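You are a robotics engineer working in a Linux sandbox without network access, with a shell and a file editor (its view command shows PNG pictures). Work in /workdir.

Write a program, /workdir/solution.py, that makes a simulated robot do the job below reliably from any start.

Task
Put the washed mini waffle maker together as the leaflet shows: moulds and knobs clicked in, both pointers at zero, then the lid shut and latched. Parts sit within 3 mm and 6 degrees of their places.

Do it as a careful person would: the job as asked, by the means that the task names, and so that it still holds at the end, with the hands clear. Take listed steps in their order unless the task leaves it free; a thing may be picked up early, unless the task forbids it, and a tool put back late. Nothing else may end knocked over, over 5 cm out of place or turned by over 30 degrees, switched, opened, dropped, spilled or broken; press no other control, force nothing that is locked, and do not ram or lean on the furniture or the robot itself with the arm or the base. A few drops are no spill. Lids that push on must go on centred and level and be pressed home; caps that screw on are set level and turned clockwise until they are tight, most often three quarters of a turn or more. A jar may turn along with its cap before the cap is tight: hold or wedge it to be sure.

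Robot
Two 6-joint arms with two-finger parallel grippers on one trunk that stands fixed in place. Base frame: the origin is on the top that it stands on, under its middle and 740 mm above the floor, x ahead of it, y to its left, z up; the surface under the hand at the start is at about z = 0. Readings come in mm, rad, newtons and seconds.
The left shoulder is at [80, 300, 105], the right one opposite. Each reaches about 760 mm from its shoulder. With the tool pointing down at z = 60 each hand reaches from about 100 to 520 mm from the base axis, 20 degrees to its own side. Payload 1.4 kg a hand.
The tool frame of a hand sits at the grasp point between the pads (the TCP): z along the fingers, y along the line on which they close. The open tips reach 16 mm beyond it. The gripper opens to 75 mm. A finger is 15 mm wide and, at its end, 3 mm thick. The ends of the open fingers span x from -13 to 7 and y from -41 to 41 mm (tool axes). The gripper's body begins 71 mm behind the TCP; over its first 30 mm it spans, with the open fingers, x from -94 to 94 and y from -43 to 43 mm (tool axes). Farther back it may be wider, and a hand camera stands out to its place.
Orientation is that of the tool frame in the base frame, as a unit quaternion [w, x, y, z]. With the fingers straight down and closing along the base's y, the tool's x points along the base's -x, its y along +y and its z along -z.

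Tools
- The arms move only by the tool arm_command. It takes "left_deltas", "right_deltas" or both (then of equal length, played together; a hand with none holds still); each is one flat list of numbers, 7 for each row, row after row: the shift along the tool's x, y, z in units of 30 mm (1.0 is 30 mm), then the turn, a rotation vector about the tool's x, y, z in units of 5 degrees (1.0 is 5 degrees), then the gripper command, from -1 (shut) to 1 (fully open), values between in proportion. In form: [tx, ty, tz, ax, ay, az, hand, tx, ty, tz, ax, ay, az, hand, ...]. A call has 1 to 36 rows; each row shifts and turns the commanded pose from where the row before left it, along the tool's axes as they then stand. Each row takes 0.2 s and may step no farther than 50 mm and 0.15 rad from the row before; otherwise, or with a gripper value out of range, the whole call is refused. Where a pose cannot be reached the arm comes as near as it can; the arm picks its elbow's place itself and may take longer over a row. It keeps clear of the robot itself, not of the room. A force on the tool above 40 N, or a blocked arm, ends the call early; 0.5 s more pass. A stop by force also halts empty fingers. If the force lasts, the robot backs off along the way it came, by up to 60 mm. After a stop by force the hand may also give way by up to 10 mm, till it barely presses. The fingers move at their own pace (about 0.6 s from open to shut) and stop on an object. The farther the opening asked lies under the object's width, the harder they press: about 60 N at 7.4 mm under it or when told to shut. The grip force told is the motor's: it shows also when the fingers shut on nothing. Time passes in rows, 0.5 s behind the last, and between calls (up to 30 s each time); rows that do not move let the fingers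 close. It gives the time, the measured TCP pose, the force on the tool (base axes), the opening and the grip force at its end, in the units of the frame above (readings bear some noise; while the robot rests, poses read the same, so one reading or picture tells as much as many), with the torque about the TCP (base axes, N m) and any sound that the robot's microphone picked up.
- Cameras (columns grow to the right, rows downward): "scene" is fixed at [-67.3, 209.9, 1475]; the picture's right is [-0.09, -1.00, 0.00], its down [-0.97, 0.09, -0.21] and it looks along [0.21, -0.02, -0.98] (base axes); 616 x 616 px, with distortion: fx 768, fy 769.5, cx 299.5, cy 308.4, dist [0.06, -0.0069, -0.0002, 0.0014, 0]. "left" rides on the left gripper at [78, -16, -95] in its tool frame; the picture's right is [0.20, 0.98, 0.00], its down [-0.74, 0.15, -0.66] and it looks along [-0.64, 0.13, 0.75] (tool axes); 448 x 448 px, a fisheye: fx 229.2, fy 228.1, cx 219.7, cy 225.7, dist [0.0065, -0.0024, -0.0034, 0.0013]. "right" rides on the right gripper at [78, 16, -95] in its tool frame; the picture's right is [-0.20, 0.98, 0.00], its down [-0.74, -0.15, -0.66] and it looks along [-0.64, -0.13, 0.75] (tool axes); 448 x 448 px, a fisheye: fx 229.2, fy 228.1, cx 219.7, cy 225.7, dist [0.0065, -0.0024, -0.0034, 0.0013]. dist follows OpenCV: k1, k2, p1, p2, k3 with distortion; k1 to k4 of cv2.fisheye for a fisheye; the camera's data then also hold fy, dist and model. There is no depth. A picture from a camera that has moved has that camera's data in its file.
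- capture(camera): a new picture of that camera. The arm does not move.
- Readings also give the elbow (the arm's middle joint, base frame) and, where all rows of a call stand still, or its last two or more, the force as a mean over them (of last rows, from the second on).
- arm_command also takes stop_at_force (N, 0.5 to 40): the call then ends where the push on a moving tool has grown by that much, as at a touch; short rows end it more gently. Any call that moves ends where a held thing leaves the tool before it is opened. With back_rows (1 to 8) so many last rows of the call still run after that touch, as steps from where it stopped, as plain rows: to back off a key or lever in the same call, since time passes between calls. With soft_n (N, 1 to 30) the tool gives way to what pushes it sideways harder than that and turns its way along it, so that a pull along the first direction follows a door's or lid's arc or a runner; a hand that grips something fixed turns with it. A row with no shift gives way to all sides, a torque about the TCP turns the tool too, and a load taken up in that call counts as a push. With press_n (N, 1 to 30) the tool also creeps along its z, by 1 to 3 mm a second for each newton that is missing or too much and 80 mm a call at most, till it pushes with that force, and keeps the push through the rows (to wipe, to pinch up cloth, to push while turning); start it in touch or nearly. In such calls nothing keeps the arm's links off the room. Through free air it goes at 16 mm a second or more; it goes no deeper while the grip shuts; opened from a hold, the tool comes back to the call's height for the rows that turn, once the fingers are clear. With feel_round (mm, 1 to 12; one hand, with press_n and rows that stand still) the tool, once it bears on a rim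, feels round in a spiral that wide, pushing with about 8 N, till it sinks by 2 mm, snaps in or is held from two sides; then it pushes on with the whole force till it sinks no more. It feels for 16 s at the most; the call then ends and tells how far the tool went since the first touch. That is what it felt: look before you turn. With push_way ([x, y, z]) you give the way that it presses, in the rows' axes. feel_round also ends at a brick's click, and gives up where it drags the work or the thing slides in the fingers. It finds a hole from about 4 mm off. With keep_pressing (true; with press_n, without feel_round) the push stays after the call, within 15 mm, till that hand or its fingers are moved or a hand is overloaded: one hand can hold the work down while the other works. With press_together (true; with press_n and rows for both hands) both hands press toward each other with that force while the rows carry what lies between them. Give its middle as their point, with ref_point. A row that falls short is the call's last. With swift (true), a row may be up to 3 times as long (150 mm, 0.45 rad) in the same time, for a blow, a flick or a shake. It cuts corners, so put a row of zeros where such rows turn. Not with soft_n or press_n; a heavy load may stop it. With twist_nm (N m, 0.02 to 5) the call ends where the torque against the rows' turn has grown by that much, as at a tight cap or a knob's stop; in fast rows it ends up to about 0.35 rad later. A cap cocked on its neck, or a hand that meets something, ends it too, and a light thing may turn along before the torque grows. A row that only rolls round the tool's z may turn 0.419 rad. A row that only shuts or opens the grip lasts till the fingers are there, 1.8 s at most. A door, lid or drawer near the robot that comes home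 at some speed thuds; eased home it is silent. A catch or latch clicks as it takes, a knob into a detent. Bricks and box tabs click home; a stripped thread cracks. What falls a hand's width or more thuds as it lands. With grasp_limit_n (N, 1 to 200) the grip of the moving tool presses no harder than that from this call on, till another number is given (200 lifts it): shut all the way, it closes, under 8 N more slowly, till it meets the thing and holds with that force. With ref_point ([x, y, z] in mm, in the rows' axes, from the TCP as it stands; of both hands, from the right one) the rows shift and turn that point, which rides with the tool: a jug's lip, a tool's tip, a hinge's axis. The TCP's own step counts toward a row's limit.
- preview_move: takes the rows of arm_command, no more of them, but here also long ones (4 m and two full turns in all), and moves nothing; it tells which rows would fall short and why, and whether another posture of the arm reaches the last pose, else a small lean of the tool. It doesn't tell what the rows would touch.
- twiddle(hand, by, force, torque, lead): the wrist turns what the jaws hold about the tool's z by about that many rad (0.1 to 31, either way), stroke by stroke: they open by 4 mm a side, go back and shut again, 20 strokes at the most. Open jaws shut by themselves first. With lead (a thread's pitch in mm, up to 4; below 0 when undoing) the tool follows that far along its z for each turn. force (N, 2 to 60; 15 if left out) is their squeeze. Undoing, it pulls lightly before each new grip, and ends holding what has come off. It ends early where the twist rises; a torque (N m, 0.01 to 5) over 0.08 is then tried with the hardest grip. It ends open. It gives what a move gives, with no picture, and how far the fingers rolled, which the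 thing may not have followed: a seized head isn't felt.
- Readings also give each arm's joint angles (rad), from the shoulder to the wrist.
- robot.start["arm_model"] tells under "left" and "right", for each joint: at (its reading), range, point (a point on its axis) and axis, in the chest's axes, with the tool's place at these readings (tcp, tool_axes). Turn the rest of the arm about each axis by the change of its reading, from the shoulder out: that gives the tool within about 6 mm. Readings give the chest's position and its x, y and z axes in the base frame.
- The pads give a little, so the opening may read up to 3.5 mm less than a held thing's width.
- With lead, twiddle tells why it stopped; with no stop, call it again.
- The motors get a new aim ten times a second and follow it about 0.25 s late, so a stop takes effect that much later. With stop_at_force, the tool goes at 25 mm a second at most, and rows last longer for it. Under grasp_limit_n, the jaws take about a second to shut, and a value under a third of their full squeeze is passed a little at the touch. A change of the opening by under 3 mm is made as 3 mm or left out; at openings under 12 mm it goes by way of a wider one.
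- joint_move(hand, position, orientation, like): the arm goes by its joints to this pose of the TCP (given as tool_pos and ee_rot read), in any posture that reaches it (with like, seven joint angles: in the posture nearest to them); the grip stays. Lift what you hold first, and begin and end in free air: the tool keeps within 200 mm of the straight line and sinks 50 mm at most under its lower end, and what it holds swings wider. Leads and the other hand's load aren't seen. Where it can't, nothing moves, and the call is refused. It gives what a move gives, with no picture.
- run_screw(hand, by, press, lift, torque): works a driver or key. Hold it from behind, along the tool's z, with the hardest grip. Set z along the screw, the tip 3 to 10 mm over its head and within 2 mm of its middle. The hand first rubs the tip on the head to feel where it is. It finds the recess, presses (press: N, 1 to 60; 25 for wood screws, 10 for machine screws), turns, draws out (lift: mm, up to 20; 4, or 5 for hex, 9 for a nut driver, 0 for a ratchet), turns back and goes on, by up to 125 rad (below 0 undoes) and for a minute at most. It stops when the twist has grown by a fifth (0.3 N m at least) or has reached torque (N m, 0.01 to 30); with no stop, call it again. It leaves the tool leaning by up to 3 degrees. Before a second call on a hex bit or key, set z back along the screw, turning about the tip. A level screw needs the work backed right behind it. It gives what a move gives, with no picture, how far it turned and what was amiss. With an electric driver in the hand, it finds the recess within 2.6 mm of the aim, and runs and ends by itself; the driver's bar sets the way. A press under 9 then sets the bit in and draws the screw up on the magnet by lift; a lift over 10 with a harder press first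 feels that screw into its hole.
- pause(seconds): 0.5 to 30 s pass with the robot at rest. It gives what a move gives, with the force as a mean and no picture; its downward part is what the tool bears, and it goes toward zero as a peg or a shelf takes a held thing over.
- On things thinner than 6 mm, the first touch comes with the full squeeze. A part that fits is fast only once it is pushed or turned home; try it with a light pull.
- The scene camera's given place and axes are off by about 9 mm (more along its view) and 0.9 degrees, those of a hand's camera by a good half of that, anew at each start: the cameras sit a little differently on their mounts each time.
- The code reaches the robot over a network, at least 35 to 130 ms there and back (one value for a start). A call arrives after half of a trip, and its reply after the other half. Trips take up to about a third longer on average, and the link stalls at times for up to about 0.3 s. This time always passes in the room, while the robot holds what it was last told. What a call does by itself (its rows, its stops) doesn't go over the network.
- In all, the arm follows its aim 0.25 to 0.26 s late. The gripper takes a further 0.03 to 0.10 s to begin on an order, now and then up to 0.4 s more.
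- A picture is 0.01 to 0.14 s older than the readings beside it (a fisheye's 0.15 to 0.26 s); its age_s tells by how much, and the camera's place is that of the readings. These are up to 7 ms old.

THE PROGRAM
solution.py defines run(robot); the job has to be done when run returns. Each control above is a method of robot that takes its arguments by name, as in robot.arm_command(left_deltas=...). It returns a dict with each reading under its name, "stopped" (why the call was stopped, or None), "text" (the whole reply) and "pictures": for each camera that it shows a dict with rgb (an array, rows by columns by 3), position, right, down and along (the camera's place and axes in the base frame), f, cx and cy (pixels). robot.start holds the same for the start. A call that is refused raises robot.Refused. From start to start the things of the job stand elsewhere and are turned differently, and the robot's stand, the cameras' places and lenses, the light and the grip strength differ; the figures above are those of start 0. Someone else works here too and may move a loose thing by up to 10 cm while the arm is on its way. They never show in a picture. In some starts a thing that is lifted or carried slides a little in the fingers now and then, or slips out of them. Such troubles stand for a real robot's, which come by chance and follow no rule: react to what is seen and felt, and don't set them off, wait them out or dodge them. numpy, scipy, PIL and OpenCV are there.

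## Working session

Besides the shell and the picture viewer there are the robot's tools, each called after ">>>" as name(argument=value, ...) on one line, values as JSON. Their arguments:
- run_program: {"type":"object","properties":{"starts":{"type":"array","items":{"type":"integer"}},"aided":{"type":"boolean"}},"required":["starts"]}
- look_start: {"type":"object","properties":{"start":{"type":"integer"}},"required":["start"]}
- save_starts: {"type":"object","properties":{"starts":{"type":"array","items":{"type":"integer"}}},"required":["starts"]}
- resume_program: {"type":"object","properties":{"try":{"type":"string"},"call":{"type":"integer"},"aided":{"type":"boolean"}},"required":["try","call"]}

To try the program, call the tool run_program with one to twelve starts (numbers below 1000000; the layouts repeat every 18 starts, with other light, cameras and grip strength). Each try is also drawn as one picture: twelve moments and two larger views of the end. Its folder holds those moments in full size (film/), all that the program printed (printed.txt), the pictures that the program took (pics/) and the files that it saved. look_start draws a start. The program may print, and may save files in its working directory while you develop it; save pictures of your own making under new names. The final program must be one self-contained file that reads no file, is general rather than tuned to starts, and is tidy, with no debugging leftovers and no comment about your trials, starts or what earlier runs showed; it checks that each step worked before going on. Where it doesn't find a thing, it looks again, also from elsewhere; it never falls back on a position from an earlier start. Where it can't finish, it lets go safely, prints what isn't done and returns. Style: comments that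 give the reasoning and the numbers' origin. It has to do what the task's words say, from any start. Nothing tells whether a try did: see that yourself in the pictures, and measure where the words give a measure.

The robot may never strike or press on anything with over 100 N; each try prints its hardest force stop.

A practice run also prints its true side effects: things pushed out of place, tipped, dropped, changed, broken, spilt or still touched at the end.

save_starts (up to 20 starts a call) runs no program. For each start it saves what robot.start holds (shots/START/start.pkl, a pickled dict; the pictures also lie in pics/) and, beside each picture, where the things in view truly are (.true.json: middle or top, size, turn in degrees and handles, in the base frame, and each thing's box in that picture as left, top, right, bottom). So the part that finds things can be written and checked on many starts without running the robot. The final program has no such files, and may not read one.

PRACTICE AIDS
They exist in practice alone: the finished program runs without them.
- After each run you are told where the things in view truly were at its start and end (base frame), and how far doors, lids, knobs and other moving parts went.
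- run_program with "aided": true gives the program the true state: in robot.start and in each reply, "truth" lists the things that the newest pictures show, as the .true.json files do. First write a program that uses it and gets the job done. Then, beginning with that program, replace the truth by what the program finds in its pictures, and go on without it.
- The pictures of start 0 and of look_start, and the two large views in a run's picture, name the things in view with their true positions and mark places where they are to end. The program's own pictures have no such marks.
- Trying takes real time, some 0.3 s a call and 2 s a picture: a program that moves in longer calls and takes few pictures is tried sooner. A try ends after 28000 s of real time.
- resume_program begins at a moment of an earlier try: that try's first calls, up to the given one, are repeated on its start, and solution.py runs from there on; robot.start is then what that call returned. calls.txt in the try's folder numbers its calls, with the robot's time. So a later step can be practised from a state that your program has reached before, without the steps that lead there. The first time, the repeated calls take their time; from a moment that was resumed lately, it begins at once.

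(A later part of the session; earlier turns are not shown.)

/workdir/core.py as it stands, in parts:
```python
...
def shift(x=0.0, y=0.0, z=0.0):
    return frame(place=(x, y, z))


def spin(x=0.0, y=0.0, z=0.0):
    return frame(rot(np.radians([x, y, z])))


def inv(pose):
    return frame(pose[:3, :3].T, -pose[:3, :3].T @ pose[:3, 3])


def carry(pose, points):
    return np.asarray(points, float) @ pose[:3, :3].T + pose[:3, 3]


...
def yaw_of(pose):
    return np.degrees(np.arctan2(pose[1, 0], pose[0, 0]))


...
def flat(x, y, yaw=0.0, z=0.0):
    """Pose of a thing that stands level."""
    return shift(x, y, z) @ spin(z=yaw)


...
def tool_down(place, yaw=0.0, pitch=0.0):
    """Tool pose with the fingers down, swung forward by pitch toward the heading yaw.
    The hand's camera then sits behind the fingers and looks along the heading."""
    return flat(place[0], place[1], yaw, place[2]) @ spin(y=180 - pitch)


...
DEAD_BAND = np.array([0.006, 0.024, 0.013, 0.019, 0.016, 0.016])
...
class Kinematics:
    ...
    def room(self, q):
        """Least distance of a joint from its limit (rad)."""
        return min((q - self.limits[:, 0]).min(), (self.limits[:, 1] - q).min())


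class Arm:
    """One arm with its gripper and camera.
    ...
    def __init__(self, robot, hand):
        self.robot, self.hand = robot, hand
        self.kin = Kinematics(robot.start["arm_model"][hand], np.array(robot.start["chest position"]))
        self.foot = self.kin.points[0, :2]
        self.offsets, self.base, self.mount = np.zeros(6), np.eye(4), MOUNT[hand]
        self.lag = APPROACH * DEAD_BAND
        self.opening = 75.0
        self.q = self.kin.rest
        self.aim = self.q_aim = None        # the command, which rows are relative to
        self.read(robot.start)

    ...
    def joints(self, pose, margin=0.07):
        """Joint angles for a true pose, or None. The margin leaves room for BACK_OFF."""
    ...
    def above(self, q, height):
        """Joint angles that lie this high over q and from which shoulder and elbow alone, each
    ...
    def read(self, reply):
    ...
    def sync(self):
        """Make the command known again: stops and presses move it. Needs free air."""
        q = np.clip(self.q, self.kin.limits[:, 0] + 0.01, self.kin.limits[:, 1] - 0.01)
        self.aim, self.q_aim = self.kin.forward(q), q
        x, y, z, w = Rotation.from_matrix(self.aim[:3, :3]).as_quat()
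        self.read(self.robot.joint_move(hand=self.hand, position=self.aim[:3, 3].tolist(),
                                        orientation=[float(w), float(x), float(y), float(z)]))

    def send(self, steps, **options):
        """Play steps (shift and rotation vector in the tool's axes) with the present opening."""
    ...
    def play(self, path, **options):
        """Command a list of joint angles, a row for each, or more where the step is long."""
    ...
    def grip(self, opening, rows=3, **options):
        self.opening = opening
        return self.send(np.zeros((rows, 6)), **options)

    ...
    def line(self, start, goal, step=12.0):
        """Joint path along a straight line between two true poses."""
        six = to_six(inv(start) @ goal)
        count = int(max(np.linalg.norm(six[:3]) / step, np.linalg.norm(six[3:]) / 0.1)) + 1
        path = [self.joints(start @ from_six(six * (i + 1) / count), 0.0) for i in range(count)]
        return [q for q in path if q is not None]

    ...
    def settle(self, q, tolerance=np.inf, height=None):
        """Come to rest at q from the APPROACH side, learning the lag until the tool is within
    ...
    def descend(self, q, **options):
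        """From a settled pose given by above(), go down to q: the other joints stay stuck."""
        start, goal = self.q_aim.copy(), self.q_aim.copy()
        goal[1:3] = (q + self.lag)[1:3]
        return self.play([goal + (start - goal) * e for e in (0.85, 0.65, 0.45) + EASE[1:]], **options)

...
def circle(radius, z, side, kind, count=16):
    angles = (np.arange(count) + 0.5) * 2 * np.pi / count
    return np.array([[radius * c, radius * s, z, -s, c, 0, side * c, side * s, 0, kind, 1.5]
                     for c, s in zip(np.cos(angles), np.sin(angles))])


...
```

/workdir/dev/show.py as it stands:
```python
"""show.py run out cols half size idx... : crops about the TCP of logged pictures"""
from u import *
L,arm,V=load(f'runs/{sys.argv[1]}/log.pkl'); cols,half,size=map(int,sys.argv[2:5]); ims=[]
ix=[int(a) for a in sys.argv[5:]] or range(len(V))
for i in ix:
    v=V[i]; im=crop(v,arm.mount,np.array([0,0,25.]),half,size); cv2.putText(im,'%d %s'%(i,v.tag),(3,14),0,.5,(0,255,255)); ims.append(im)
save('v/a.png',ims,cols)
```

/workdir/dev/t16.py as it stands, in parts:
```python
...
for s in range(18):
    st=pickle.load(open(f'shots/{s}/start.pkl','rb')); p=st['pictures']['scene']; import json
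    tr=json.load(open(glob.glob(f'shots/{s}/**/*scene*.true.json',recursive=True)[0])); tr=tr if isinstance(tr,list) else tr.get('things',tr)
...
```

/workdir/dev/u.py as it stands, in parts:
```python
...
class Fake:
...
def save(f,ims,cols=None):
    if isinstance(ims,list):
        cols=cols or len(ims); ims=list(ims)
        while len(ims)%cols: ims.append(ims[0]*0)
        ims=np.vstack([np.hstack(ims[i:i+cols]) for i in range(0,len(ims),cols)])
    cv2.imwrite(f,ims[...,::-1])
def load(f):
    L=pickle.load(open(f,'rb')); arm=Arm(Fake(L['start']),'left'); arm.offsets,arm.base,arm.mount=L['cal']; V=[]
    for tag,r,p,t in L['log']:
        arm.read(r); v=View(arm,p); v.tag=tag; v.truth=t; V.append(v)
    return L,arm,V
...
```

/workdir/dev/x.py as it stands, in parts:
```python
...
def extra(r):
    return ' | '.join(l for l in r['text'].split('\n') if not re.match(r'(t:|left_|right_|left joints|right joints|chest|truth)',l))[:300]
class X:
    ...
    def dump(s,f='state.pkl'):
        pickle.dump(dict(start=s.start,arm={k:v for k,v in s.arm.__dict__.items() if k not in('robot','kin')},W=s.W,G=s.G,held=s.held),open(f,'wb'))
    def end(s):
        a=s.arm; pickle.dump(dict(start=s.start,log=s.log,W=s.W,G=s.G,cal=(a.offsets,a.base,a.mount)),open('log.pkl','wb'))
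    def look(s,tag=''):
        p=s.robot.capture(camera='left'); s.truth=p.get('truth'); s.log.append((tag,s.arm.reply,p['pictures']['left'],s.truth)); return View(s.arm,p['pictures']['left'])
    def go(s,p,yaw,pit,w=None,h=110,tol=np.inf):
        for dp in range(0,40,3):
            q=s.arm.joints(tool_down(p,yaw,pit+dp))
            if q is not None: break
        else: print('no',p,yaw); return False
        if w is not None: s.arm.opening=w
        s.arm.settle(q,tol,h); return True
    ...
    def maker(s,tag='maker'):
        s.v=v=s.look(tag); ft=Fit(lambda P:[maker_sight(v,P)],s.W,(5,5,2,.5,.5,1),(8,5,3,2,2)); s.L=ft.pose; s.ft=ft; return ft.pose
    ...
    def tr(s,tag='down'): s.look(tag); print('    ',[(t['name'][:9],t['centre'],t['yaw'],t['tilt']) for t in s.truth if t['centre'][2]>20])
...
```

View /workdir/v/a.png

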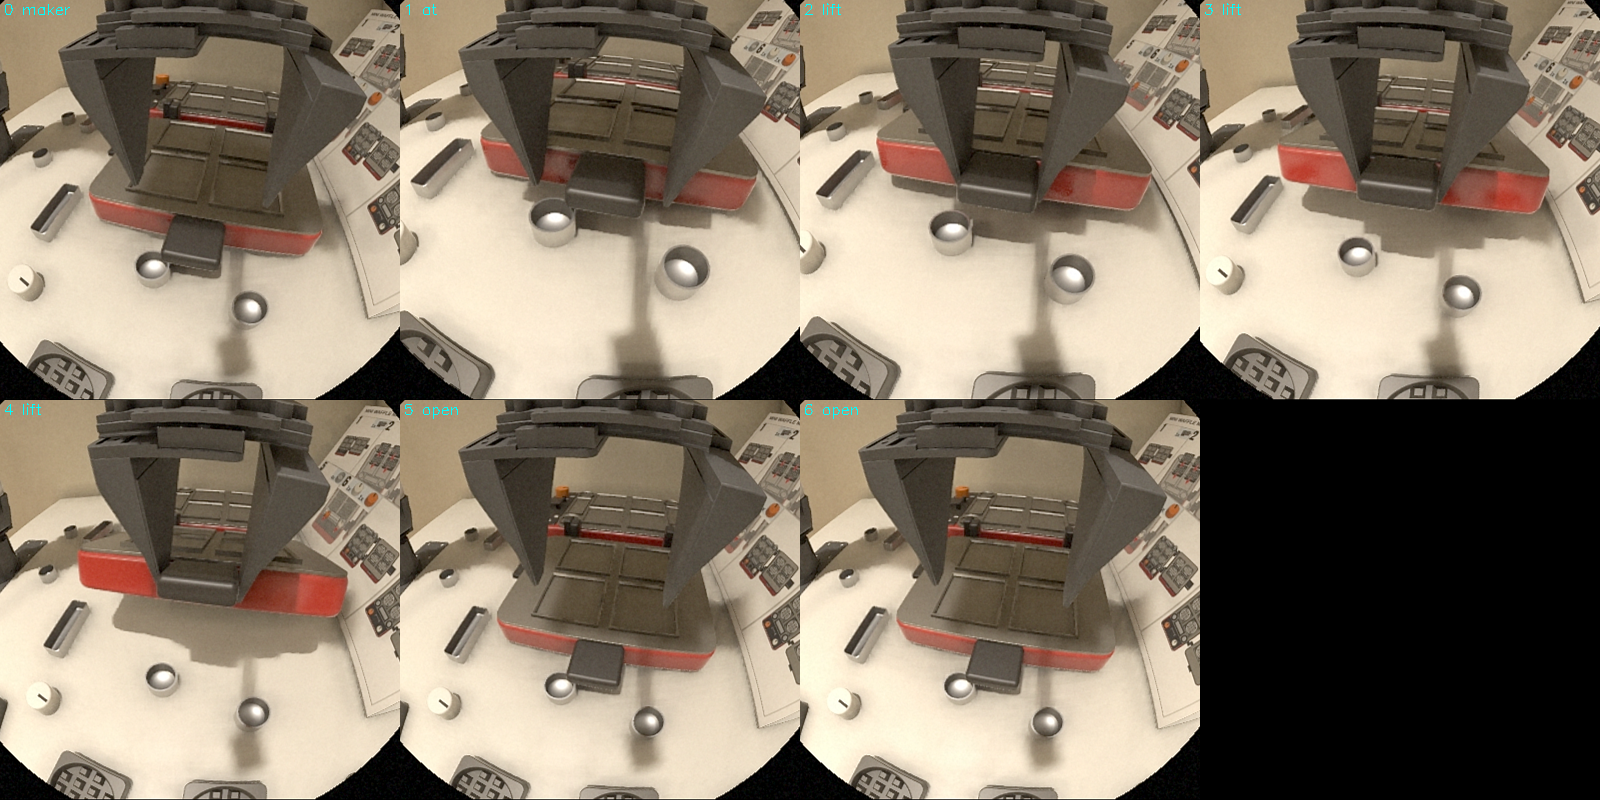

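```bash
cd /workdir && cat > dev/t20.py <<'E'
from u import *
import json
ims=[]
for s in (0,1,2,3,4,7,9,12,14,16,17,15):
    S=pickle.load(open(f'shots/{s}/start.pkl','rb')); p=S['pictures']['scene']
    t=json.load(open(glob.glob(f'shots/{s}/pics/*scene.true.json')[0])); t=t.get('things',t) if isinstance(t,dict) else t
    x,y=np.meshgrid(np.arange(800,60,-2.),np.arange(700,-140,-2.),indexing='ij'); P=np.stack([x,y,0*x],-1).reshape(-1,3)
    R=np.array([p['right'],p['down'],p['along']]); l=(P-p['position'])@R.T
    u=cv2.projectPoints(l,np.zeros(3),np.zeros(3),np.array([[p['f'],0,p['cx']],[0,p['fy'],p['cy']],[0,0,1]]),np.array(p['dist']))[0].reshape(x.shape+(2,)).astype(np.float32)
    im=cv2.remap(np.ascontiguousarray(p['rgb']),u,None,cv2.INTER_CUBIC)
    W=flat(*t[0]['centre'][:2],t[0]['yaw']+90)@shift(23.5,11.5)
    px=lambda q:(int((700-q[1])/2),int((800-q[0])/2))
    a,b=carry(W,[[112,90,0],[112,-300,0]]); cv2.line(im,px(a),px(b),(0,255,0),1)
    for X in range(100,800,100):
        for Y in range(-100,700,100): cv2.circle(im,px((X,Y)),1,(255,0,255),-1)
    cv2.putText(im,str(s),(3,14),0,.5,(0,255,255)); ims.append(im)
save('v/a.png',ims,4)
E
python dev/t20.py
```

```text
(no output)
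```

View /workdir/v/a.png

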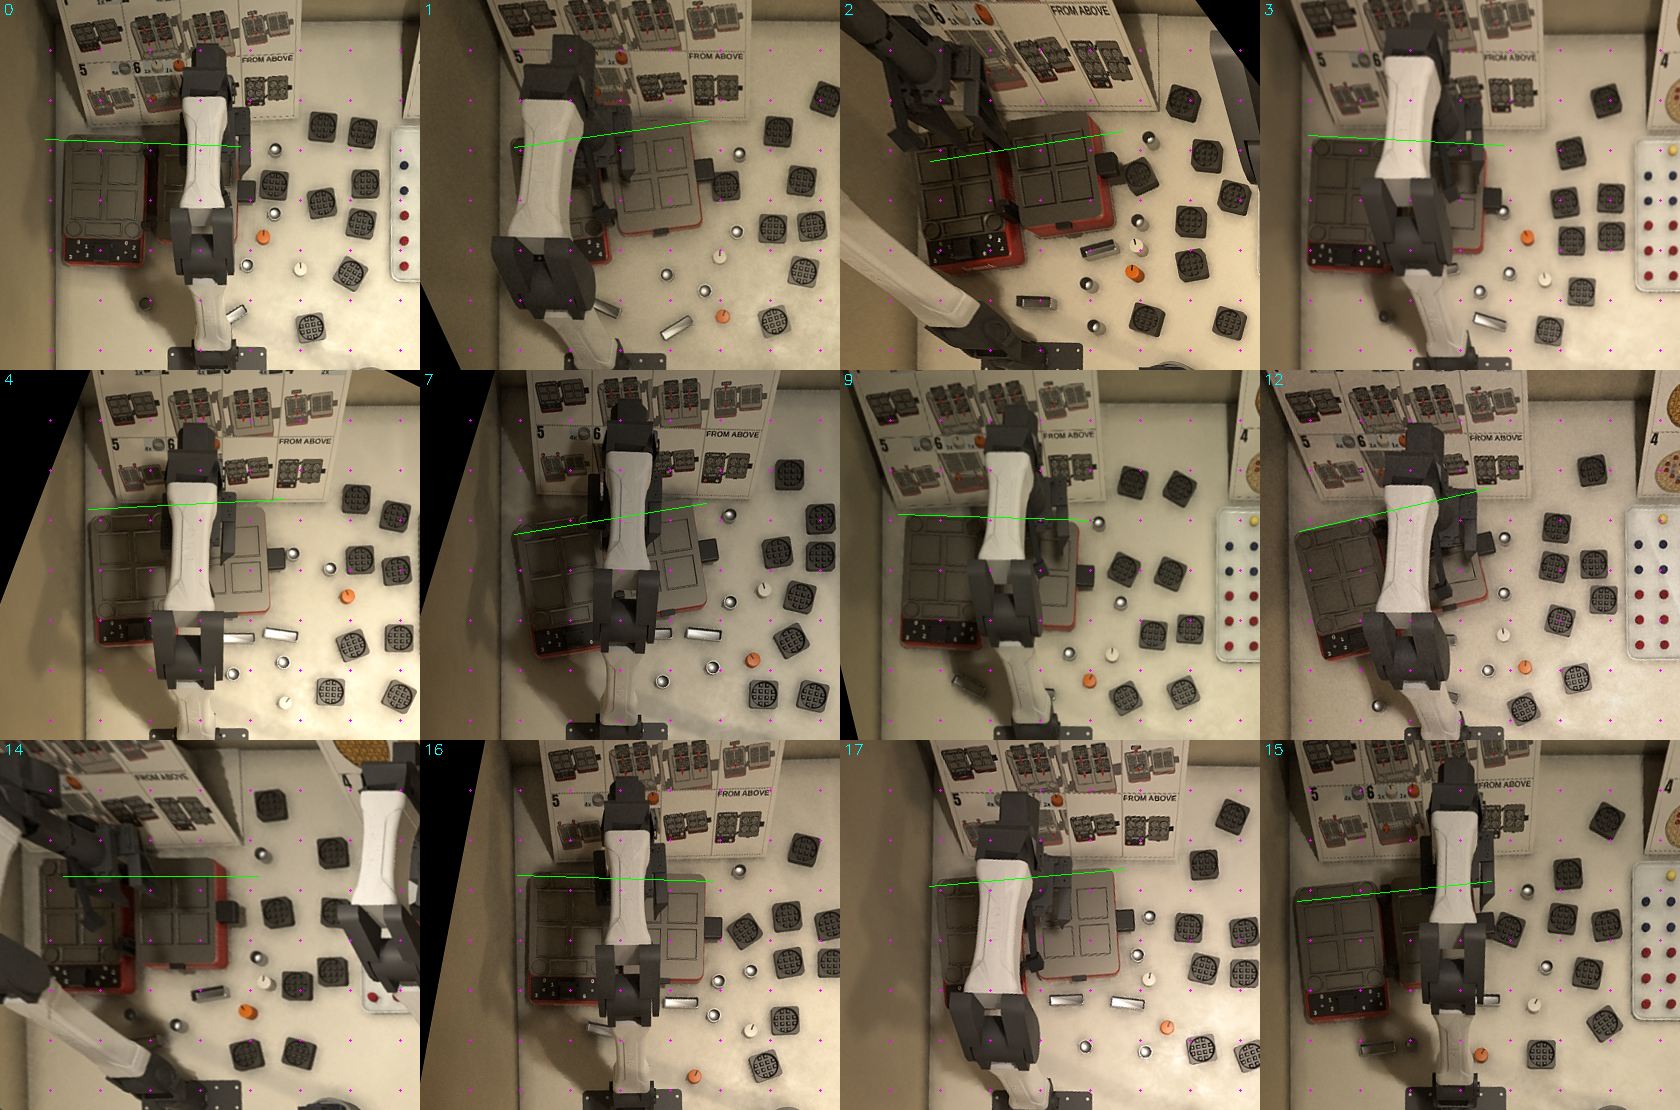

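```bash
cd /workdir && cat > dev/t21.py <<'E'
from u import *
S=pickle.load(open('shots/0/start.pkl','rb')); arm=Arm(Fake(S),'left')
print(arm.kin.limits.T, arm.kin.points, arm.kin.axes, arm.kin.rest, arm.kin.tool)
def H(t): return shift(0,-91.7,50)@spin(x=-t)@shift(0,91.7,-50)
for W in (flat(406,490,-2),flat(420,380,2),flat(388,480,13),flat(376,400,9),flat(330,440,0)):
    print(W[:2,3],yaw_of(W))
    for t in range(0,181,20):
        row=''
        for p in range(-20,101,10):
            q=arm.joints(W@tool_down(carry(H(t),(0,-282,28)),90,p),0.0)
            row+=' %4s'%('-' if q is None else '%.2f'%arm.kin.room(q))
        print('%3d'%t,row)
E
python dev/t21.py
```

```text
[[-2.58 -1.54  0.42 -1.54  0.03 -2.06]
 [ 3.02  2.06  3.05  1.54  3.11  2.06]] [[ 60.  300.2  64.2]
 [ 80.  299.9 105.1]
 [191.  298.6 344.7]
 [443.  295.7 355.5]
 [482.2 295.3 281.3]
 [442.6 295.  246.2]] [[ 0.    0.   -1.  ]
 [ 0.01  1.    0.  ]
 [ 0.01  1.    0.  ]
 [ 0.01  1.    0.  ]
 [ 1.   -0.01 -0.  ]
 [ 0.    0.02  1.  ]] [0.01 0.43 1.33 1.38 1.55 0.02] [[ -1.    -0.01  -0.   398.2 ]
 [ -0.01   1.    -0.02 292.1 ]
 [  0.    -0.02  -1.   115.4 ]
 [  0.     0.     0.     1.  ]]
[406. 490.] -2.0
  0  0.54 0.46 0.38 0.29 0.20 0.09    -    -    -    -    -    -    -
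 20  0.38 0.35 0.30 0.25 0.17 0.07    -    -    -    -    -    -    -
 40  0.11 0.09 0.06 0.02    -    -    -    -    -    -    -    -    -
 60     -    -    -    -    -    -    -    -    -    -    -    -    -
 80     -    -    -    -    -    -    -    -    -    -    -    -    -
100     -    -    -    -    -    -    -    -    -    -    -    -    -
120     -    -    -    -    -    - 0.06 0.18 0.30 0.34 0.16 0.02    -
140     -    -    -    -    - 0.15 0.32 0.49 0.58 0.41 0.27 0.18    -
160     -    -    -    - 0.20 0.40 0.59 0.79 0.64 0.48 0.36 0.29    -
180     -    -    - 0.24 0.45 0.65 0.84 0.82 0.66 0.52 0.40 0.28    -
[420. 380.] 2.0
  0  0.16 0.11 0.05    -    -    -    -    -    -    -    -    -    -
 20  0.17 0.12 0.06    -    -    -    -    -    -    -    -    -    -
 40  0.21 0.10    -    -    -    -    -    -    -    -    -    -    -
 60     -    -    -    -    -    -    -    -    -    -    -    -    -
 80     -    -    -    -    -    -    -    -    -    -    -    -    -
100     -    -    -    -    -    -    -    -    -    -    -    -    -
120     -    -    -    -    -    -    -    -    -    -    -    -    -
140     -    -    -    -    -    - 0.01 0.02    -    -    -    -    -
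160     -    - 0.01 0.11 0.19 0.27 0.33 0.39 0.42 0.31 0.14    -    -
180     - 0.13 0.25 0.36 0.45 0.54 0.62 0.68 0.50 0.32 0.14    -    -
[388. 480.] 13.0
  0  0.25 0.19 0.13 0.05    -    -    -    -    -    -    -    -    -
 20  0.26 0.20 0.14 0.06    -    -    -    -    -    -    -    -    -
 40  0.19 0.11 0.01    -    -    -    -    -    -    -    -    -    -
 60     -    -    -    -    -    -    -    -    -    -    -    -    -
 80     -    -    -    -    -    -    -    -    -    -    -    -    -
100     -    -    -    -    -    -    -    -    -    -    -    -    -
120     -    -    -    -    -    -    -    -    -    -    -    -    -
140     -    -    -    -    - 0.03 0.10 0.15 0.19 0.18 0.03    -    -
160     -    -    - 0.09 0.21 0.31 0.41 0.50 0.51 0.33 0.15 0.01    -
180     - 0.06 0.21 0.34 0.46 0.58 0.69 0.71 0.53 0.35 0.18 0.06    -
[376. 400.] 9.0
  0  0.08 0.03    -    -    -    -    -    -    -    -    -    -    -
 20  0.09 0.04    -    -    -    -    -    -    -    -    -    -    -
 40  0.16 0.11 0.03    -    -    -    -    -    -    -    -    -    -
 60  0.04    -    -    -    -    -    -    -    -    -    -    -    -
 80     -    -    -    -    -    -    -    -    -    -    -    -    -
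100     -    -    -    -    -    -    -    -    -    -    -    -    -
120     -    -    -    -    -    -    -    -    -    -    -    -    -
140     -    -    -    -    - 0.01 0.02 0.00    -    -    -    -    -
160     - 0.01 0.10 0.18 0.24 0.30 0.34 0.37 0.37 0.31 0.04    -    -
180  0.12 0.24 0.34 0.43 0.51 0.58 0.64 0.68 0.49 0.31 0.14    -    -
[330. 440.] 0.0
  0  0.32 0.23 0.14 0.04    -    -    -    -    -    -    -    -    -
 20  0.33 0.25 0.15 0.05    -    -    -    -    -    -    -    -    -
 40  0.22 0.17 0.10 0.02    -    -    -    -    -    -    -    -    -
 60     -    -    -    -    -    -    -    -    -    -    -    -    -
 80     -    -    -    -    -    -    -    -    -    -    -    -    -
100     -    -    -    -    -    -    -    -    -    -    -    -    -
120     -    -    -    -    -    - 0.01 0.03 0.01    -    -    -    -
140     -    -    - 0.02 0.12 0.22 0.32 0.41 0.51 0.34 0.16 0.02    -
160     -    - 0.09 0.23 0.36 0.49 0.62 0.76 0.58 0.41 0.25 0.16    -
180     - 0.16 0.32 0.47 0.61 0.76 0.91 0.79 0.62 0.45 0.31 0.09    -
```

```bash
cd /workdir && cat > dev/t21.py <<'E'
from u import *
S=pickle.load(open('shots/0/start.pkl','rb')); arm=Arm(Fake(S),'left')
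def H(t): return shift(0,-91.7,50)@spin(x=-t)@shift(0,91.7,-50)
def G(t,p,d): return H(t)@shift(0,-280,26.5)@spin(z=-d)@tool_down((0,0,0),90,p+t)@shift(-2,0,-8)
for W in (flat(406,490,-2),flat(420,380,2),flat(388,480,13),flat(376,400,9),flat(376,360,9)):
    print(W[:2,3],yaw_of(W))
    for t in range(0,181,20):
        row=''
        for p in range(-20,91,10):
            best='-'
            for d in range(0,46,5):
                q=arm.joints(W@G(t,p,d),0.04)
                if q is not None: best=d; break
            row+=' %3s'%best
        print('%3d'%t,row)
E
python dev/t21.py
```

```text
[406. 490.] -2.0
  0    0   0   0   0   0   0   5  15  25  30  40   -
 20    0   0   0   0   0   0  10  15  25  35  45   -
 40    0   0   5   5  10  10  15  20  30  40   -   -
 60   20  15  15  15  15  15  15  20  30  45   -   -
 80   25  20  20  15  15  15  15  20  25   -   -   -
100   30  25  20  20  15  15  15  15  15   -   -   -
120   30  30  25  20  15  10   5   0   0   0   0   -
140   35  30  25  20  10   0   0   0   0   0   0   0
160   35  30  25  15   0   0   0   0   0   0   0   0
180   40  40  30   0   0   0   0   0   0   0   0   0
[420. 380.] 2.0
  0    0   0   0   5  10  15  25  30  35  45   -   -
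 20    0   0   0   5  15  20  25  35  45   -   -   -
 40    0   0  10  15  20  25  30  40   -   -   -   -
 60   10  10  15  20  20  25  40   -   -   -   -   -
 80   15  15  20  20  25  30   -   -   -   -   -   -
100   20  20  20  20  25  30   -   -   -   -   -   -
120   20  20  20  20  20  25   -   -   -   -   -   -
140   20  20  15  15  15  20   -   -   -   -   -   -
160   20  15  10   0   0   0   0   0   0   0   0   -
180   10   0   0   0   0   0   0   0   0   0   0   -
[388. 480.] 13.0
  0    0   0   0   0   5  10  20  25  35  40   -   -
 20    0   0   0   0  10  15  20  30  40  45   -   -
 40    0   0   5  10  15  20  25  35  45   -   -   -
 60   10  10  15  15  20  25  30  45   -   -   -   -
 80   20  20  20  20  20  25  30   -   -   -   -   -
100   20  20  20  20  20  25  30   -   -   -   -   -
120   25  20  20  20  20  20  25   -   -   -   -   -
140   25  20  20  15  15  10   0   0   0   0   -   -
160   20  20  10   0   0   0   0   0   0   0   0   -
180   20   5   0   0   0   0   0   0   0   0   0   -
[376. 400.] 9.0
  0    0   0   5  10  15  20  30  35  40   -   -   -
 20    0   0   5  10  15  25  35  40   -   -   -   -
 40    0   0   5  15  20  30  40   -   -   -   -   -
 60    5  10  15  20  25  35   -   -   -   -   -   -
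 80   15  15  20  20  25   -   -   -   -   -   -   -
100   20  20  20  20  25   -   -   -   -   -   -   -
120   20  20  20  20  20  30   -   -   -   -   -   -
140   20  15  15  15  10  15   -   -   -   -   -   -
160   15  10   0   0   0   0   0   0   0   0   -   -
180    0   0   0   0   0   0   0   0   0   0   0   -
[376. 360.] 9.0
  0    5  10  10  15  20  25  35  40  45   -   -   -
 20    5  10  10  15  25  30  40  45   -   -   -   -
 40    0   5  10  20  25  35  45   -   -   -   -   -
 60    0  10  15  20  30   -   -   -   -   -   -   -
 80   10  15  20  25  45   -   -   -   -   -   -   -
100   15  15  20  25   -   -   -   -   -   -   -   -
120   15  15  20  20  25   -   -   -   -   -   -   -
140   15  15  15  15  15   -   -   -   -   -   -   -
160   10   5   0   0   0   0   0   0   0   -   -   -
180    0   0   0   0   0   0   0   0   0   0   -   -
```

```bash
cd /workdir && cat > solution.py <<'E'
import sys; sys.path.insert(0,'/workdir/dev')
from x import *
from scipy.ndimage import maximum_filter1d
def H(t): return shift(0,-91.7,50)@spin(x=-t)@shift(0,91.7,-50)
def G(t,p,d): return H(t)@shift(0,-281,26.5)@spin(z=-d)@tool_down((0,0,0),90,p+t)@shift(-1,0,-8)
def run(robot):
    x=X(robot,'/workdir/runs/016_start29/s2.pkl'); arm=x.arm
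    x.go(carry(x.W,(0,-277,90)),yaw_of(x.W)+90,10,75); L=x.maker(); L=flat(*L[:2,3],yaw_of(L))
    T=np.arange(0,176,2.5); Ps=np.interp(T,[0,120,165],[0,12,45])
    D=np.array([next(d for d in np.arange(0,40,2.) if arm.joints(L@G(t,p,d),.05) is not None) for t,p in zip(T,Ps)])
    D=gaussian_filter1d(maximum_filter1d(D,9),3); print(D[::4])
    Q=np.array([arm.joints(L@G(t,p,d),0) for t,p,d in zip(T,Ps,D)])
    arm.opening=60; q=Q[0]; arm.settle(arm.above(q,28),1); arm.descend(q); x.look('at')
    r=arm.grip(0,6,grasp_limit_n=20); print(arm.width,extra(r))
    V=np.gradient(Q,axis=0); C=Q+DEAD_BAND*np.tanh(V/0.004)
    for i in range(1,len(T),7):
        r=arm.play(list(C[i:i+7])); c=carry(inv(L)@arm.pose,(1,0,8))-[0,-91.7,50]
        print(T[min(i+6,len(T)-1)],'x %.1f r %.1f a %.1f'%(c[0],np.hypot(*c[1:])-190.8,np.degrees(np.arctan2(c[2],-c[1]))+7.1),arm.force,arm.width,extra(r)); x.look('lift')
        print('    ',[(t['name'][:9],t['centre'],t['yaw'],t['tilt']) for t in x.truth if t['centre'][2]>20])
        if r['stopped']: break
    r=arm.grip(60,6); print(arm.force,extra(r)); x.look('open')
    arm.send([np.r_[0,0,-10,0,0,0]]*5); arm.sync()
    x.go(carry(L,(-120,0,140)),yaw_of(L),15,75,h=140); x.tr('front'); x.dump('s3.pkl')
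    x.end()
E
```

```text
(no output)
```

>>> resume_program(try="016_start29", call=58, aided=true)

```text
start 29: the program crashed; ended at 133 s after 15 calls; force stops 0; side effects: maker lid is still touched; picture: runs/018_start29/film.png
truly, at the start (base frame, mm): mini waffle maker middle [388.0, 477.0, 28.0], turned -92.0 degrees; drip trough middle [202.0, 415.0, 8.0], turned -98.0 degrees; drip trough middle [261.0, 221.0, 8.0], turned -92.0 degrees; corner cup middle [139.0, 417.0, 8.0], turned -118.0 degrees; corner cup middle [175.0, 299.0, 8.0], turned -110.0 degrees; corner cup middle [373.0, 187.0, 8.0], turned -101.0 degrees; corner cup middle [446.0, 165.0, 8.0], turned -111.0 degrees; mini mould middle [208.0, 92.0, 7.0], turned -82.0 degrees; mini mould middle [196.0, 14.0, 7.0], turned -97.0 degrees; mini mould middle [337.0, 77.0, 7.0], turned -99.0 degrees; mini mould middle [333.0, 4.0, 7.0], turned -90.0 degrees; mini mould middle [432.0, 83.0, 7.0], turned -88.0 degrees; mini mould middle [423.0, 7.0, 7.0], turned -91.0 degrees; mini mould middle [625.0, 100.0, 7.0], turned -101.0 degrees; mini mould middle [537.0, 71.0, 7.0], turned -124.0 degrees; heat knob middle [215.0, 184.0, 9.0], turned -100.0 degrees
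truly, at the end (base frame, mm): mini waffle maker middle [388.0, 477.0, 28.0], turned -93.0 degrees; drip trough middle [261.0, 221.0, 8.0], turned -92.0 degrees; corner cup middle [139.0, 417.0, 8.0], turned -118.0 degrees; corner cup middle [175.0, 299.0, 8.0], turned -110.0 degrees; corner cup middle [373.0, 187.0, 8.0], turned -101.0 degrees; corner cup middle [446.0, 165.0, 8.0], turned -111.0 degrees; mini mould middle [208.0, 92.0, 7.0], turned -82.0 degrees; mini mould middle [196.0, 14.0, 7.0], turned -97.0 degrees; mini mould middle [337.0, 77.0, 7.0], turned -99.0 degrees; mini mould middle [333.0, 4.0, 7.0], turned -90.0 degrees; mini mould middle [432.0, 83.0, 7.0], turned -88.0 degrees; mini mould middle [423.0, 7.0, 7.0], turned -91.0 degrees; mini mould middle [625.0, 100.0, 7.0], turned -101.0 degrees; mini mould middle [537.0, 71.0, 7.0], turned -124.0 degrees; heat knob middle [285.0, 538.0, 46.0], turned -93.0 degrees; timer knob middle [275.0, 141.0, 9.0], turned -102.0 degrees
truly, parts that move: waffle maker lid turns from 0 (shut) to 180 (open) degrees: 180 at the start, 117.7 to 180 on the way, 117.7 at the end
[ 0.   0.1  1.4  5.7 10.5 13.9 16.2 17.8 19.1 19.9 20.  20.  20.  19.3 15.9  8.1  1.7  0.1]
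42.2 
17.5 x 0.2 r -0.1 a 14.1 [-0.6 -0.2 -7. ] 42.2 
     [('mini waff', [388.0, 477.0, 28.0], -93.0, 0)]
35.0 x 0.2 r -0.9 a 31.0 [ 2.7 -2.6 -4.5] 42.5 
     [('mini waff', [388.0, 477.0, 28.0], -93.0, 0)]
52.5 x -1.0 r -2.8 a 48.2 [ 2.5 -3.7 -7.4] 45.1 
     [('mini waff', [388.0, 477.0, 28.0], -93.0, 0)]
70.0 x -2.4 r -2.4 a 65.1 [ 3.7 -3.3 -1.6] 46.6 
Traceback (most recent call last):
  File "solution.py", line 19, in run
    print('    ',[(t['name'][:9],t['centre'],t['yaw'],t['tilt']) for t in x.truth if t['centre'][2]>20])
                                             ~^^^^^^^
KeyError: 'yaw'
```

```bash
cd /workdir && python - <<'E'
s=open('solution.py').read()
s=s.replace("print('    ',[(t['name'][:9],t['centre'],t['yaw'],t['tilt']) for t in x.truth if t['centre'][2]>20])","print('    ',[(t['name'][:9],t['centre'],t.get('yaw'),t.get('tilt')) for t in x.truth if t['centre'][2]>20 and 'knob' not in t['name']])")
s=s.replace("x.tr('front'); x.dump","x.look('front'); print([t for t in x.truth if 'maker' in t['name']]); x.dump")
open('solution.py','w').write(s)
E
```

```text
(no output)
```

>>> resume_program(try="016_start29", call=58, aided=true)

```text
start 29: the program ran to its end; ended at 147 s after 23 calls; force stops 0; side effects: none; picture: runs/019_start29/film.png
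truly, at the start (base frame, mm): mini waffle maker middle [388.0, 477.0, 28.0], turned -92.0 degrees; drip trough middle [202.0, 415.0, 8.0], turned -98.0 degrees; drip trough middle [261.0, 221.0, 8.0], turned -92.0 degrees; corner cup middle [139.0, 417.0, 8.0], turned -118.0 degrees; corner cup middle [175.0, 299.0, 8.0], turned -110.0 degrees; corner cup middle [373.0, 187.0, 8.0], turned -101.0 degrees; corner cup middle [446.0, 165.0, 8.0], turned -111.0 degrees; mini mould middle [208.0, 92.0, 7.0], turned -82.0 degrees; mini mould middle [196.0, 14.0, 7.0], turned -97.0 degrees; mini mould middle [337.0, 77.0, 7.0], turned -99.0 degrees; mini mould middle [333.0, 4.0, 7.0], turned -90.0 degrees; mini mould middle [432.0, 83.0, 7.0], turned -88.0 degrees; mini mould middle [423.0, 7.0, 7.0], turned -91.0 degrees; mini mould middle [625.0, 100.0, 7.0], turned -101.0 degrees; mini mould middle [537.0, 71.0, 7.0], turned -124.0 degrees; heat knob middle [215.0, 184.0, 9.0], turned -100.0 degrees
truly, at the end (base frame, mm): mini waffle maker middle [387.0, 477.0, 28.0], turned -93.0 degrees; drip trough middle [202.0, 415.0, 8.0], turned -98.0 degrees; drip trough middle [261.0, 221.0, 8.0], turned -92.0 degrees; corner cup middle [175.0, 299.0, 8.0], turned -110.0 degrees; corner cup middle [373.0, 187.0, 8.0], turned -101.0 degrees; corner cup middle [446.0, 165.0, 8.0], turned -111.0 degrees; mini mould middle [208.0, 92.0, 7.0], turned -82.0 degrees; mini mould middle [196.0, 14.0, 7.0], turned -97.0 degrees; mini mould middle [337.0, 77.0, 7.0], turned -99.0 degrees; mini mould middle [333.0, 4.0, 7.0], turned -90.0 degrees; mini mould middle [432.0, 83.0, 7.0], turned -88.0 degrees; mini mould middle [423.0, 7.0, 7.0], turned -91.0 degrees; mini mould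 middle [625.0, 100.0, 7.0], turned -101.0 degrees; mini mould middle [537.0, 71.0, 7.0], turned -124.0 degrees; heat knob middle [285.0, 538.0, 46.0], turned -93.0 degrees; timer knob middle [275.0, 141.0, 9.0], turned -102.0 degrees
truly, parts that move: waffle maker lid turns from 0 (shut) to 180 (open) degrees: 180 at the start, 118.6 to 180 on the way, 118.6 at the end
[ 0.   0.1  1.4  5.7 10.5 13.9 16.2 17.8 19.1 19.9 20.  20.  20.  19.3 15.9  8.1  1.7  0.1]
42.2 
17.5 x 0.5 r -0.2 a 14.0 [ 0.  -0.4 -7. ] 42.2 
     [('mini waff', [388.0, 477.0, 28.0], -93.0, 0)]
35.0 x 0.3 r -1.1 a 31.1 [ 1.6 -2.7 -5.2] 42.9 
     [('mini waff', [388.0, 477.0, 28.0], -93.0, 0)]
52.5 x -1.3 r -2.8 a 48.4 [ 3.5 -3.7 -6.4] 45.5 
     [('mini waff', [388.0, 477.0, 28.0], -93.0, 0)]
70.0 x -3.9 r -1.4 a 63.5 [ 4.6 -4.8 -1.8] 46.2 
     [('mini waff', [387.0, 476.0, 28.0], -93.0, 0), ('waffle ma', [402.0, 320.0, 117.0], None, None)]
87.5 x -3.5 r -8.1 a 79.1 [ 1.  -0.3  0.6] 30.3 stopped in row 5 (left hand): the held thing left the tool; the commanded pose is now the measured one
     [('mini waff', [387.0, 477.0, 28.0], -93.0, 0)]
[ 0.2  0.6 -0.5] 
[{'name': 'mini waffle maker', 'centre': [387.0, 477.0, 28.0], 'size': [177.0, 256.0, 55.0], 'yaw': -93.0, 'tilt': 0, 'foot_top_z': [0.0, 56.0]}]
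```

```bash
cd /workdir && python dev/show.py 019_start29 4 200 400; tail -12 runs/019_start29/calls.txt
```

```text
70 130.7 s arm_command
71 130.8 s capture
72 133.3 s arm_command
73 133.3 s capture
74 135.4 s arm_command
75 135.5 s capture
76 137.5 s arm_command
77 137.6 s capture
78 138.9 s arm_command
79 139.7 s joint_move
80 146.5 s arm_command
81 146.6 s capture
```

View /workdir/v/a.png

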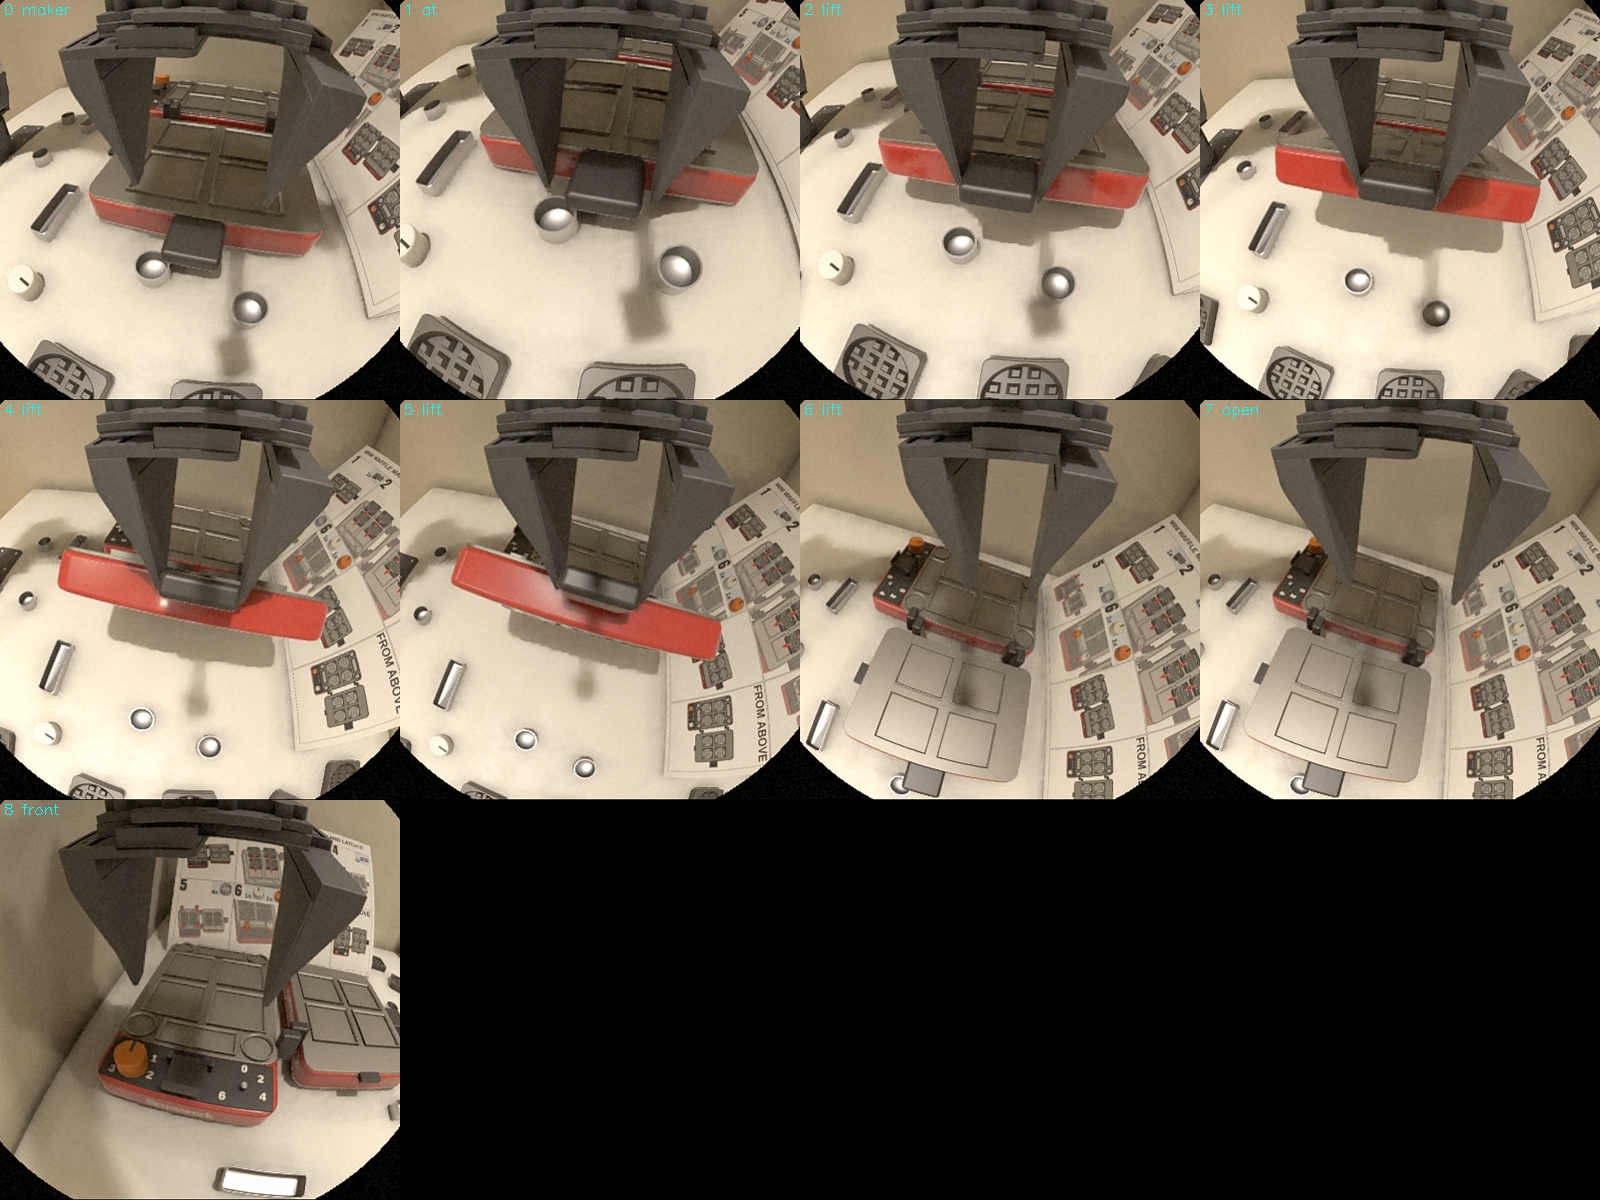

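```bash
cd /workdir && cat > solution.py <<'E'
import sys; sys.path.insert(0,'/workdir/dev')
from x import *
from scipy.ndimage import maximum_filter1d
def H(t): return shift(0,-91.7,50)@spin(x=-t)@shift(0,91.7,-50)
def G(t,p,d): return H(t)@shift(0,-283,25)@spin(z=-d)@tool_down((0,0,0),90,p+t)@shift(3,0,-2)
def run(robot):
    x=X(robot,'/workdir/runs/016_start29/s2.pkl'); arm=x.arm
    x.go(carry(x.W,(0,-277,90)),yaw_of(x.W)+90,10,75); L=x.maker(); L=flat(*L[:2,3],yaw_of(L))
    T=np.arange(0,176,2.5); Ps=np.interp(T,[0,120,165],[0,12,45])
    D=np.array([next(d for d in np.arange(0,40,2.) if arm.joints(L@G(t,p,d),.03) is not None) for t,p in zip(T,Ps)])
    D=gaussian_filter1d(maximum_filter1d(D,7),3); print(D[::4])
    Q=np.array([arm.joints(L@G(t,p,d),0) for t,p,d in zip(T,Ps,D)])
    arm.opening=60; q=Q[0]; arm.settle(arm.above(q,28),1); arm.descend(q); x.look('at')
    r=arm.grip(0,6,grasp_limit_n=45); print(arm.width,extra(r))
    V=np.gradient(Q,axis=0); C=Q+DEAD_BAND*np.tanh(V/0.004)
    for i in range(1,len(T),7):
        r=arm.play(list(C[i:i+7])); c=carry(inv(L)@arm.pose,(-3,0,2))-[0,-91.7,50]
        print(T[min(i+6,len(T)-1)],'x %.1f r %.1f a %.1f'%(c[0],np.hypot(*c[1:])-192.9,np.degrees(np.arctan2(c[2],-c[1]))+7.4),arm.force,arm.width,extra(r)); x.look('lift')
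        print('    ',[(t['name'][:9],t['centre'],t.get('yaw'),t.get('tilt')) for t in x.truth if t['centre'][2]>20 and 'knob' not in t['name']])
        if r['stopped']: break
    r=arm.grip(60,6); print(arm.force,extra(r)); x.look('open')
    arm.send([np.r_[0,0,-10,0,0,0]]*5); arm.sync()
    x.go(carry(L,(-120,0,140)),yaw_of(L),15,75,h=140); x.look('front'); print([t for t in x.truth if 'maker' in t['name']]); x.dump('s3.pkl')
    x.end()
E
```

```text
(no output)
```

>>> resume_program(try="016_start29", call=58, aided=true)

```text
start 29: the program ran to its end; ended at 156 s after 33 calls; force stops 0; side effects: none; picture: runs/020_start29/film.png
truly, at the start (base frame, mm): mini waffle maker middle [388.0, 477.0, 28.0], turned -92.0 degrees; drip trough middle [202.0, 415.0, 8.0], turned -98.0 degrees; drip trough middle [261.0, 221.0, 8.0], turned -92.0 degrees; corner cup middle [139.0, 417.0, 8.0], turned -118.0 degrees; corner cup middle [175.0, 299.0, 8.0], turned -110.0 degrees; corner cup middle [373.0, 187.0, 8.0], turned -101.0 degrees; corner cup middle [446.0, 165.0, 8.0], turned -111.0 degrees; mini mould middle [208.0, 92.0, 7.0], turned -82.0 degrees; mini mould middle [196.0, 14.0, 7.0], turned -97.0 degrees; mini mould middle [337.0, 77.0, 7.0], turned -99.0 degrees; mini mould middle [333.0, 4.0, 7.0], turned -90.0 degrees; mini mould middle [432.0, 83.0, 7.0], turned -88.0 degrees; mini mould middle [423.0, 7.0, 7.0], turned -91.0 degrees; mini mould middle [625.0, 100.0, 7.0], turned -101.0 degrees; mini mould middle [537.0, 71.0, 7.0], turned -124.0 degrees; heat knob middle [215.0, 184.0, 9.0], turned -100.0 degrees
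truly, at the end (base frame, mm): mini waffle maker middle [382.0, 478.0, 28.0], turned -92.0 degrees; drip trough middle [202.0, 415.0, 8.0], turned -98.0 degrees; drip trough middle [261.0, 221.0, 8.0], turned -92.0 degrees; corner cup middle [175.0, 299.0, 8.0], turned -110.0 degrees; corner cup middle [379.0, 185.0, 8.0], turned -102.0 degrees; corner cup middle [446.0, 165.0, 8.0], turned -111.0 degrees; mini mould middle [208.0, 92.0, 7.0], turned -82.0 degrees; mini mould middle [196.0, 14.0, 7.0], turned -97.0 degrees; mini mould middle [337.0, 77.0, 7.0], turned -99.0 degrees; mini mould middle [333.0, 4.0, 7.0], turned -90.0 degrees; mini mould middle [432.0, 83.0, 7.0], turned -88.0 degrees; mini mould middle [423.0, 7.0, 7.0], turned -91.0 degrees; mini mould middle [625.0, 100.0, 7.0], turned -101.0 degrees; mini mould middle [537.0, 71.0, 7.0], turned -124.0 degrees; heat knob middle [278.0, 537.0, 46.0], turned -92.0 degrees; timer knob middle [275.0, 141.0, 9.0], turned -102.0 degrees
truly, parts that move: waffle maker lid turns from 0 (shut) to 180 (open) degrees: 180 at the start, -0 to 180 on the way, -0 at the end
[ 0.   0.   0.4  2.7  7.1 11.2 14.1 16.  17.4 17.9 18.  18.  17.9 16.8 11.9  4.2  0.5  0. ]
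42.2 
17.5 x 1.6 r -0.2 a 13.5 [-1.5  0.1 -9.5] 41.8 
     [('mini waff', [388.0, 476.0, 28.0], -92.0, 0)]
35.0 x 1.5 r 0.7 a 30.0 [ 2.8 -3.3 -6.4] 41.8 
     [('mini waff', [388.0, 476.0, 28.0], -92.0, 0)]
52.5 x -10.6 r 5.0 a 45.5 [ 1.8 -6.3 -5.7] 42.5 
     [('mini waff', [386.0, 472.0, 28.0], -95.0, 0)]
70.0 x -17.4 r 6.4 a 58.9 [ 4.1 -8.8 -3.5] 43.7 
     [('mini waff', [384.0, 470.0, 29.0], -96.0, 1), ('waffle ma', [391.0, 311.0, 115.0], None, None)]
87.5 x -18.2 r 5.2 a 72.6 [  0.1 -10.1   0. ] 45.1 
     [('mini waff', [384.0, 470.0, 30.0], -96.0, 1), ('waffle ma', [391.0, 329.0, 133.0], None, None)]
105.0 x -11.3 r 1.5 a 89.4 [ -8.  -13.1   2. ] 49.2 
     [('mini waff', [385.0, 470.0, 28.0], -96.0, 0)]
122.5 x -8.8 r 3.9 a 106.2 [ 0.1 -5.5 17.8] 49.6 
     [('mini waff', [383.0, 475.0, 28.0], -94.0, 0)]
140.0 x -5.6 r 5.8 a 139.9 [0.  1.5 5.7] 45.1 
     [('mini waff', [382.0, 478.0, 28.0], -92.0, 0), ('waffle ma', [405.0, 442.0, 135.0], None, None)]
157.5 x -4.1 r 10.4 a 158.3 [8.3 4.7 3.9] 42.2 
     [('mini waff', [382.0, 478.0, 28.0], -92.0, 0), ('waffle ma', [406.0, 466.0, 116.0], None, None)]
175.0 x -3.4 r 14.0 a 168.4 [ 7.6  5.2 19. ] 41.8 
     [('mini waff', [382.0, 478.0, 28.0], -92.0, 0), ('waffle ma', [406.0, 476.0, 103.0], None, None)]
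[-0.3  2.2  9. ] heard: thud
[{'name': 'mini waffle maker', 'centre': [382.0, 478.0, 28.0], 'size': [177.0, 256.0, 55.0], 'yaw': -92.0, 'tilt': 0, 'foot_top_z': [0.0, 56.0]}]
```

```bash
cd /workdir && python dev/show.py 020_start29 5 190 340
```

```text
(no output)
```

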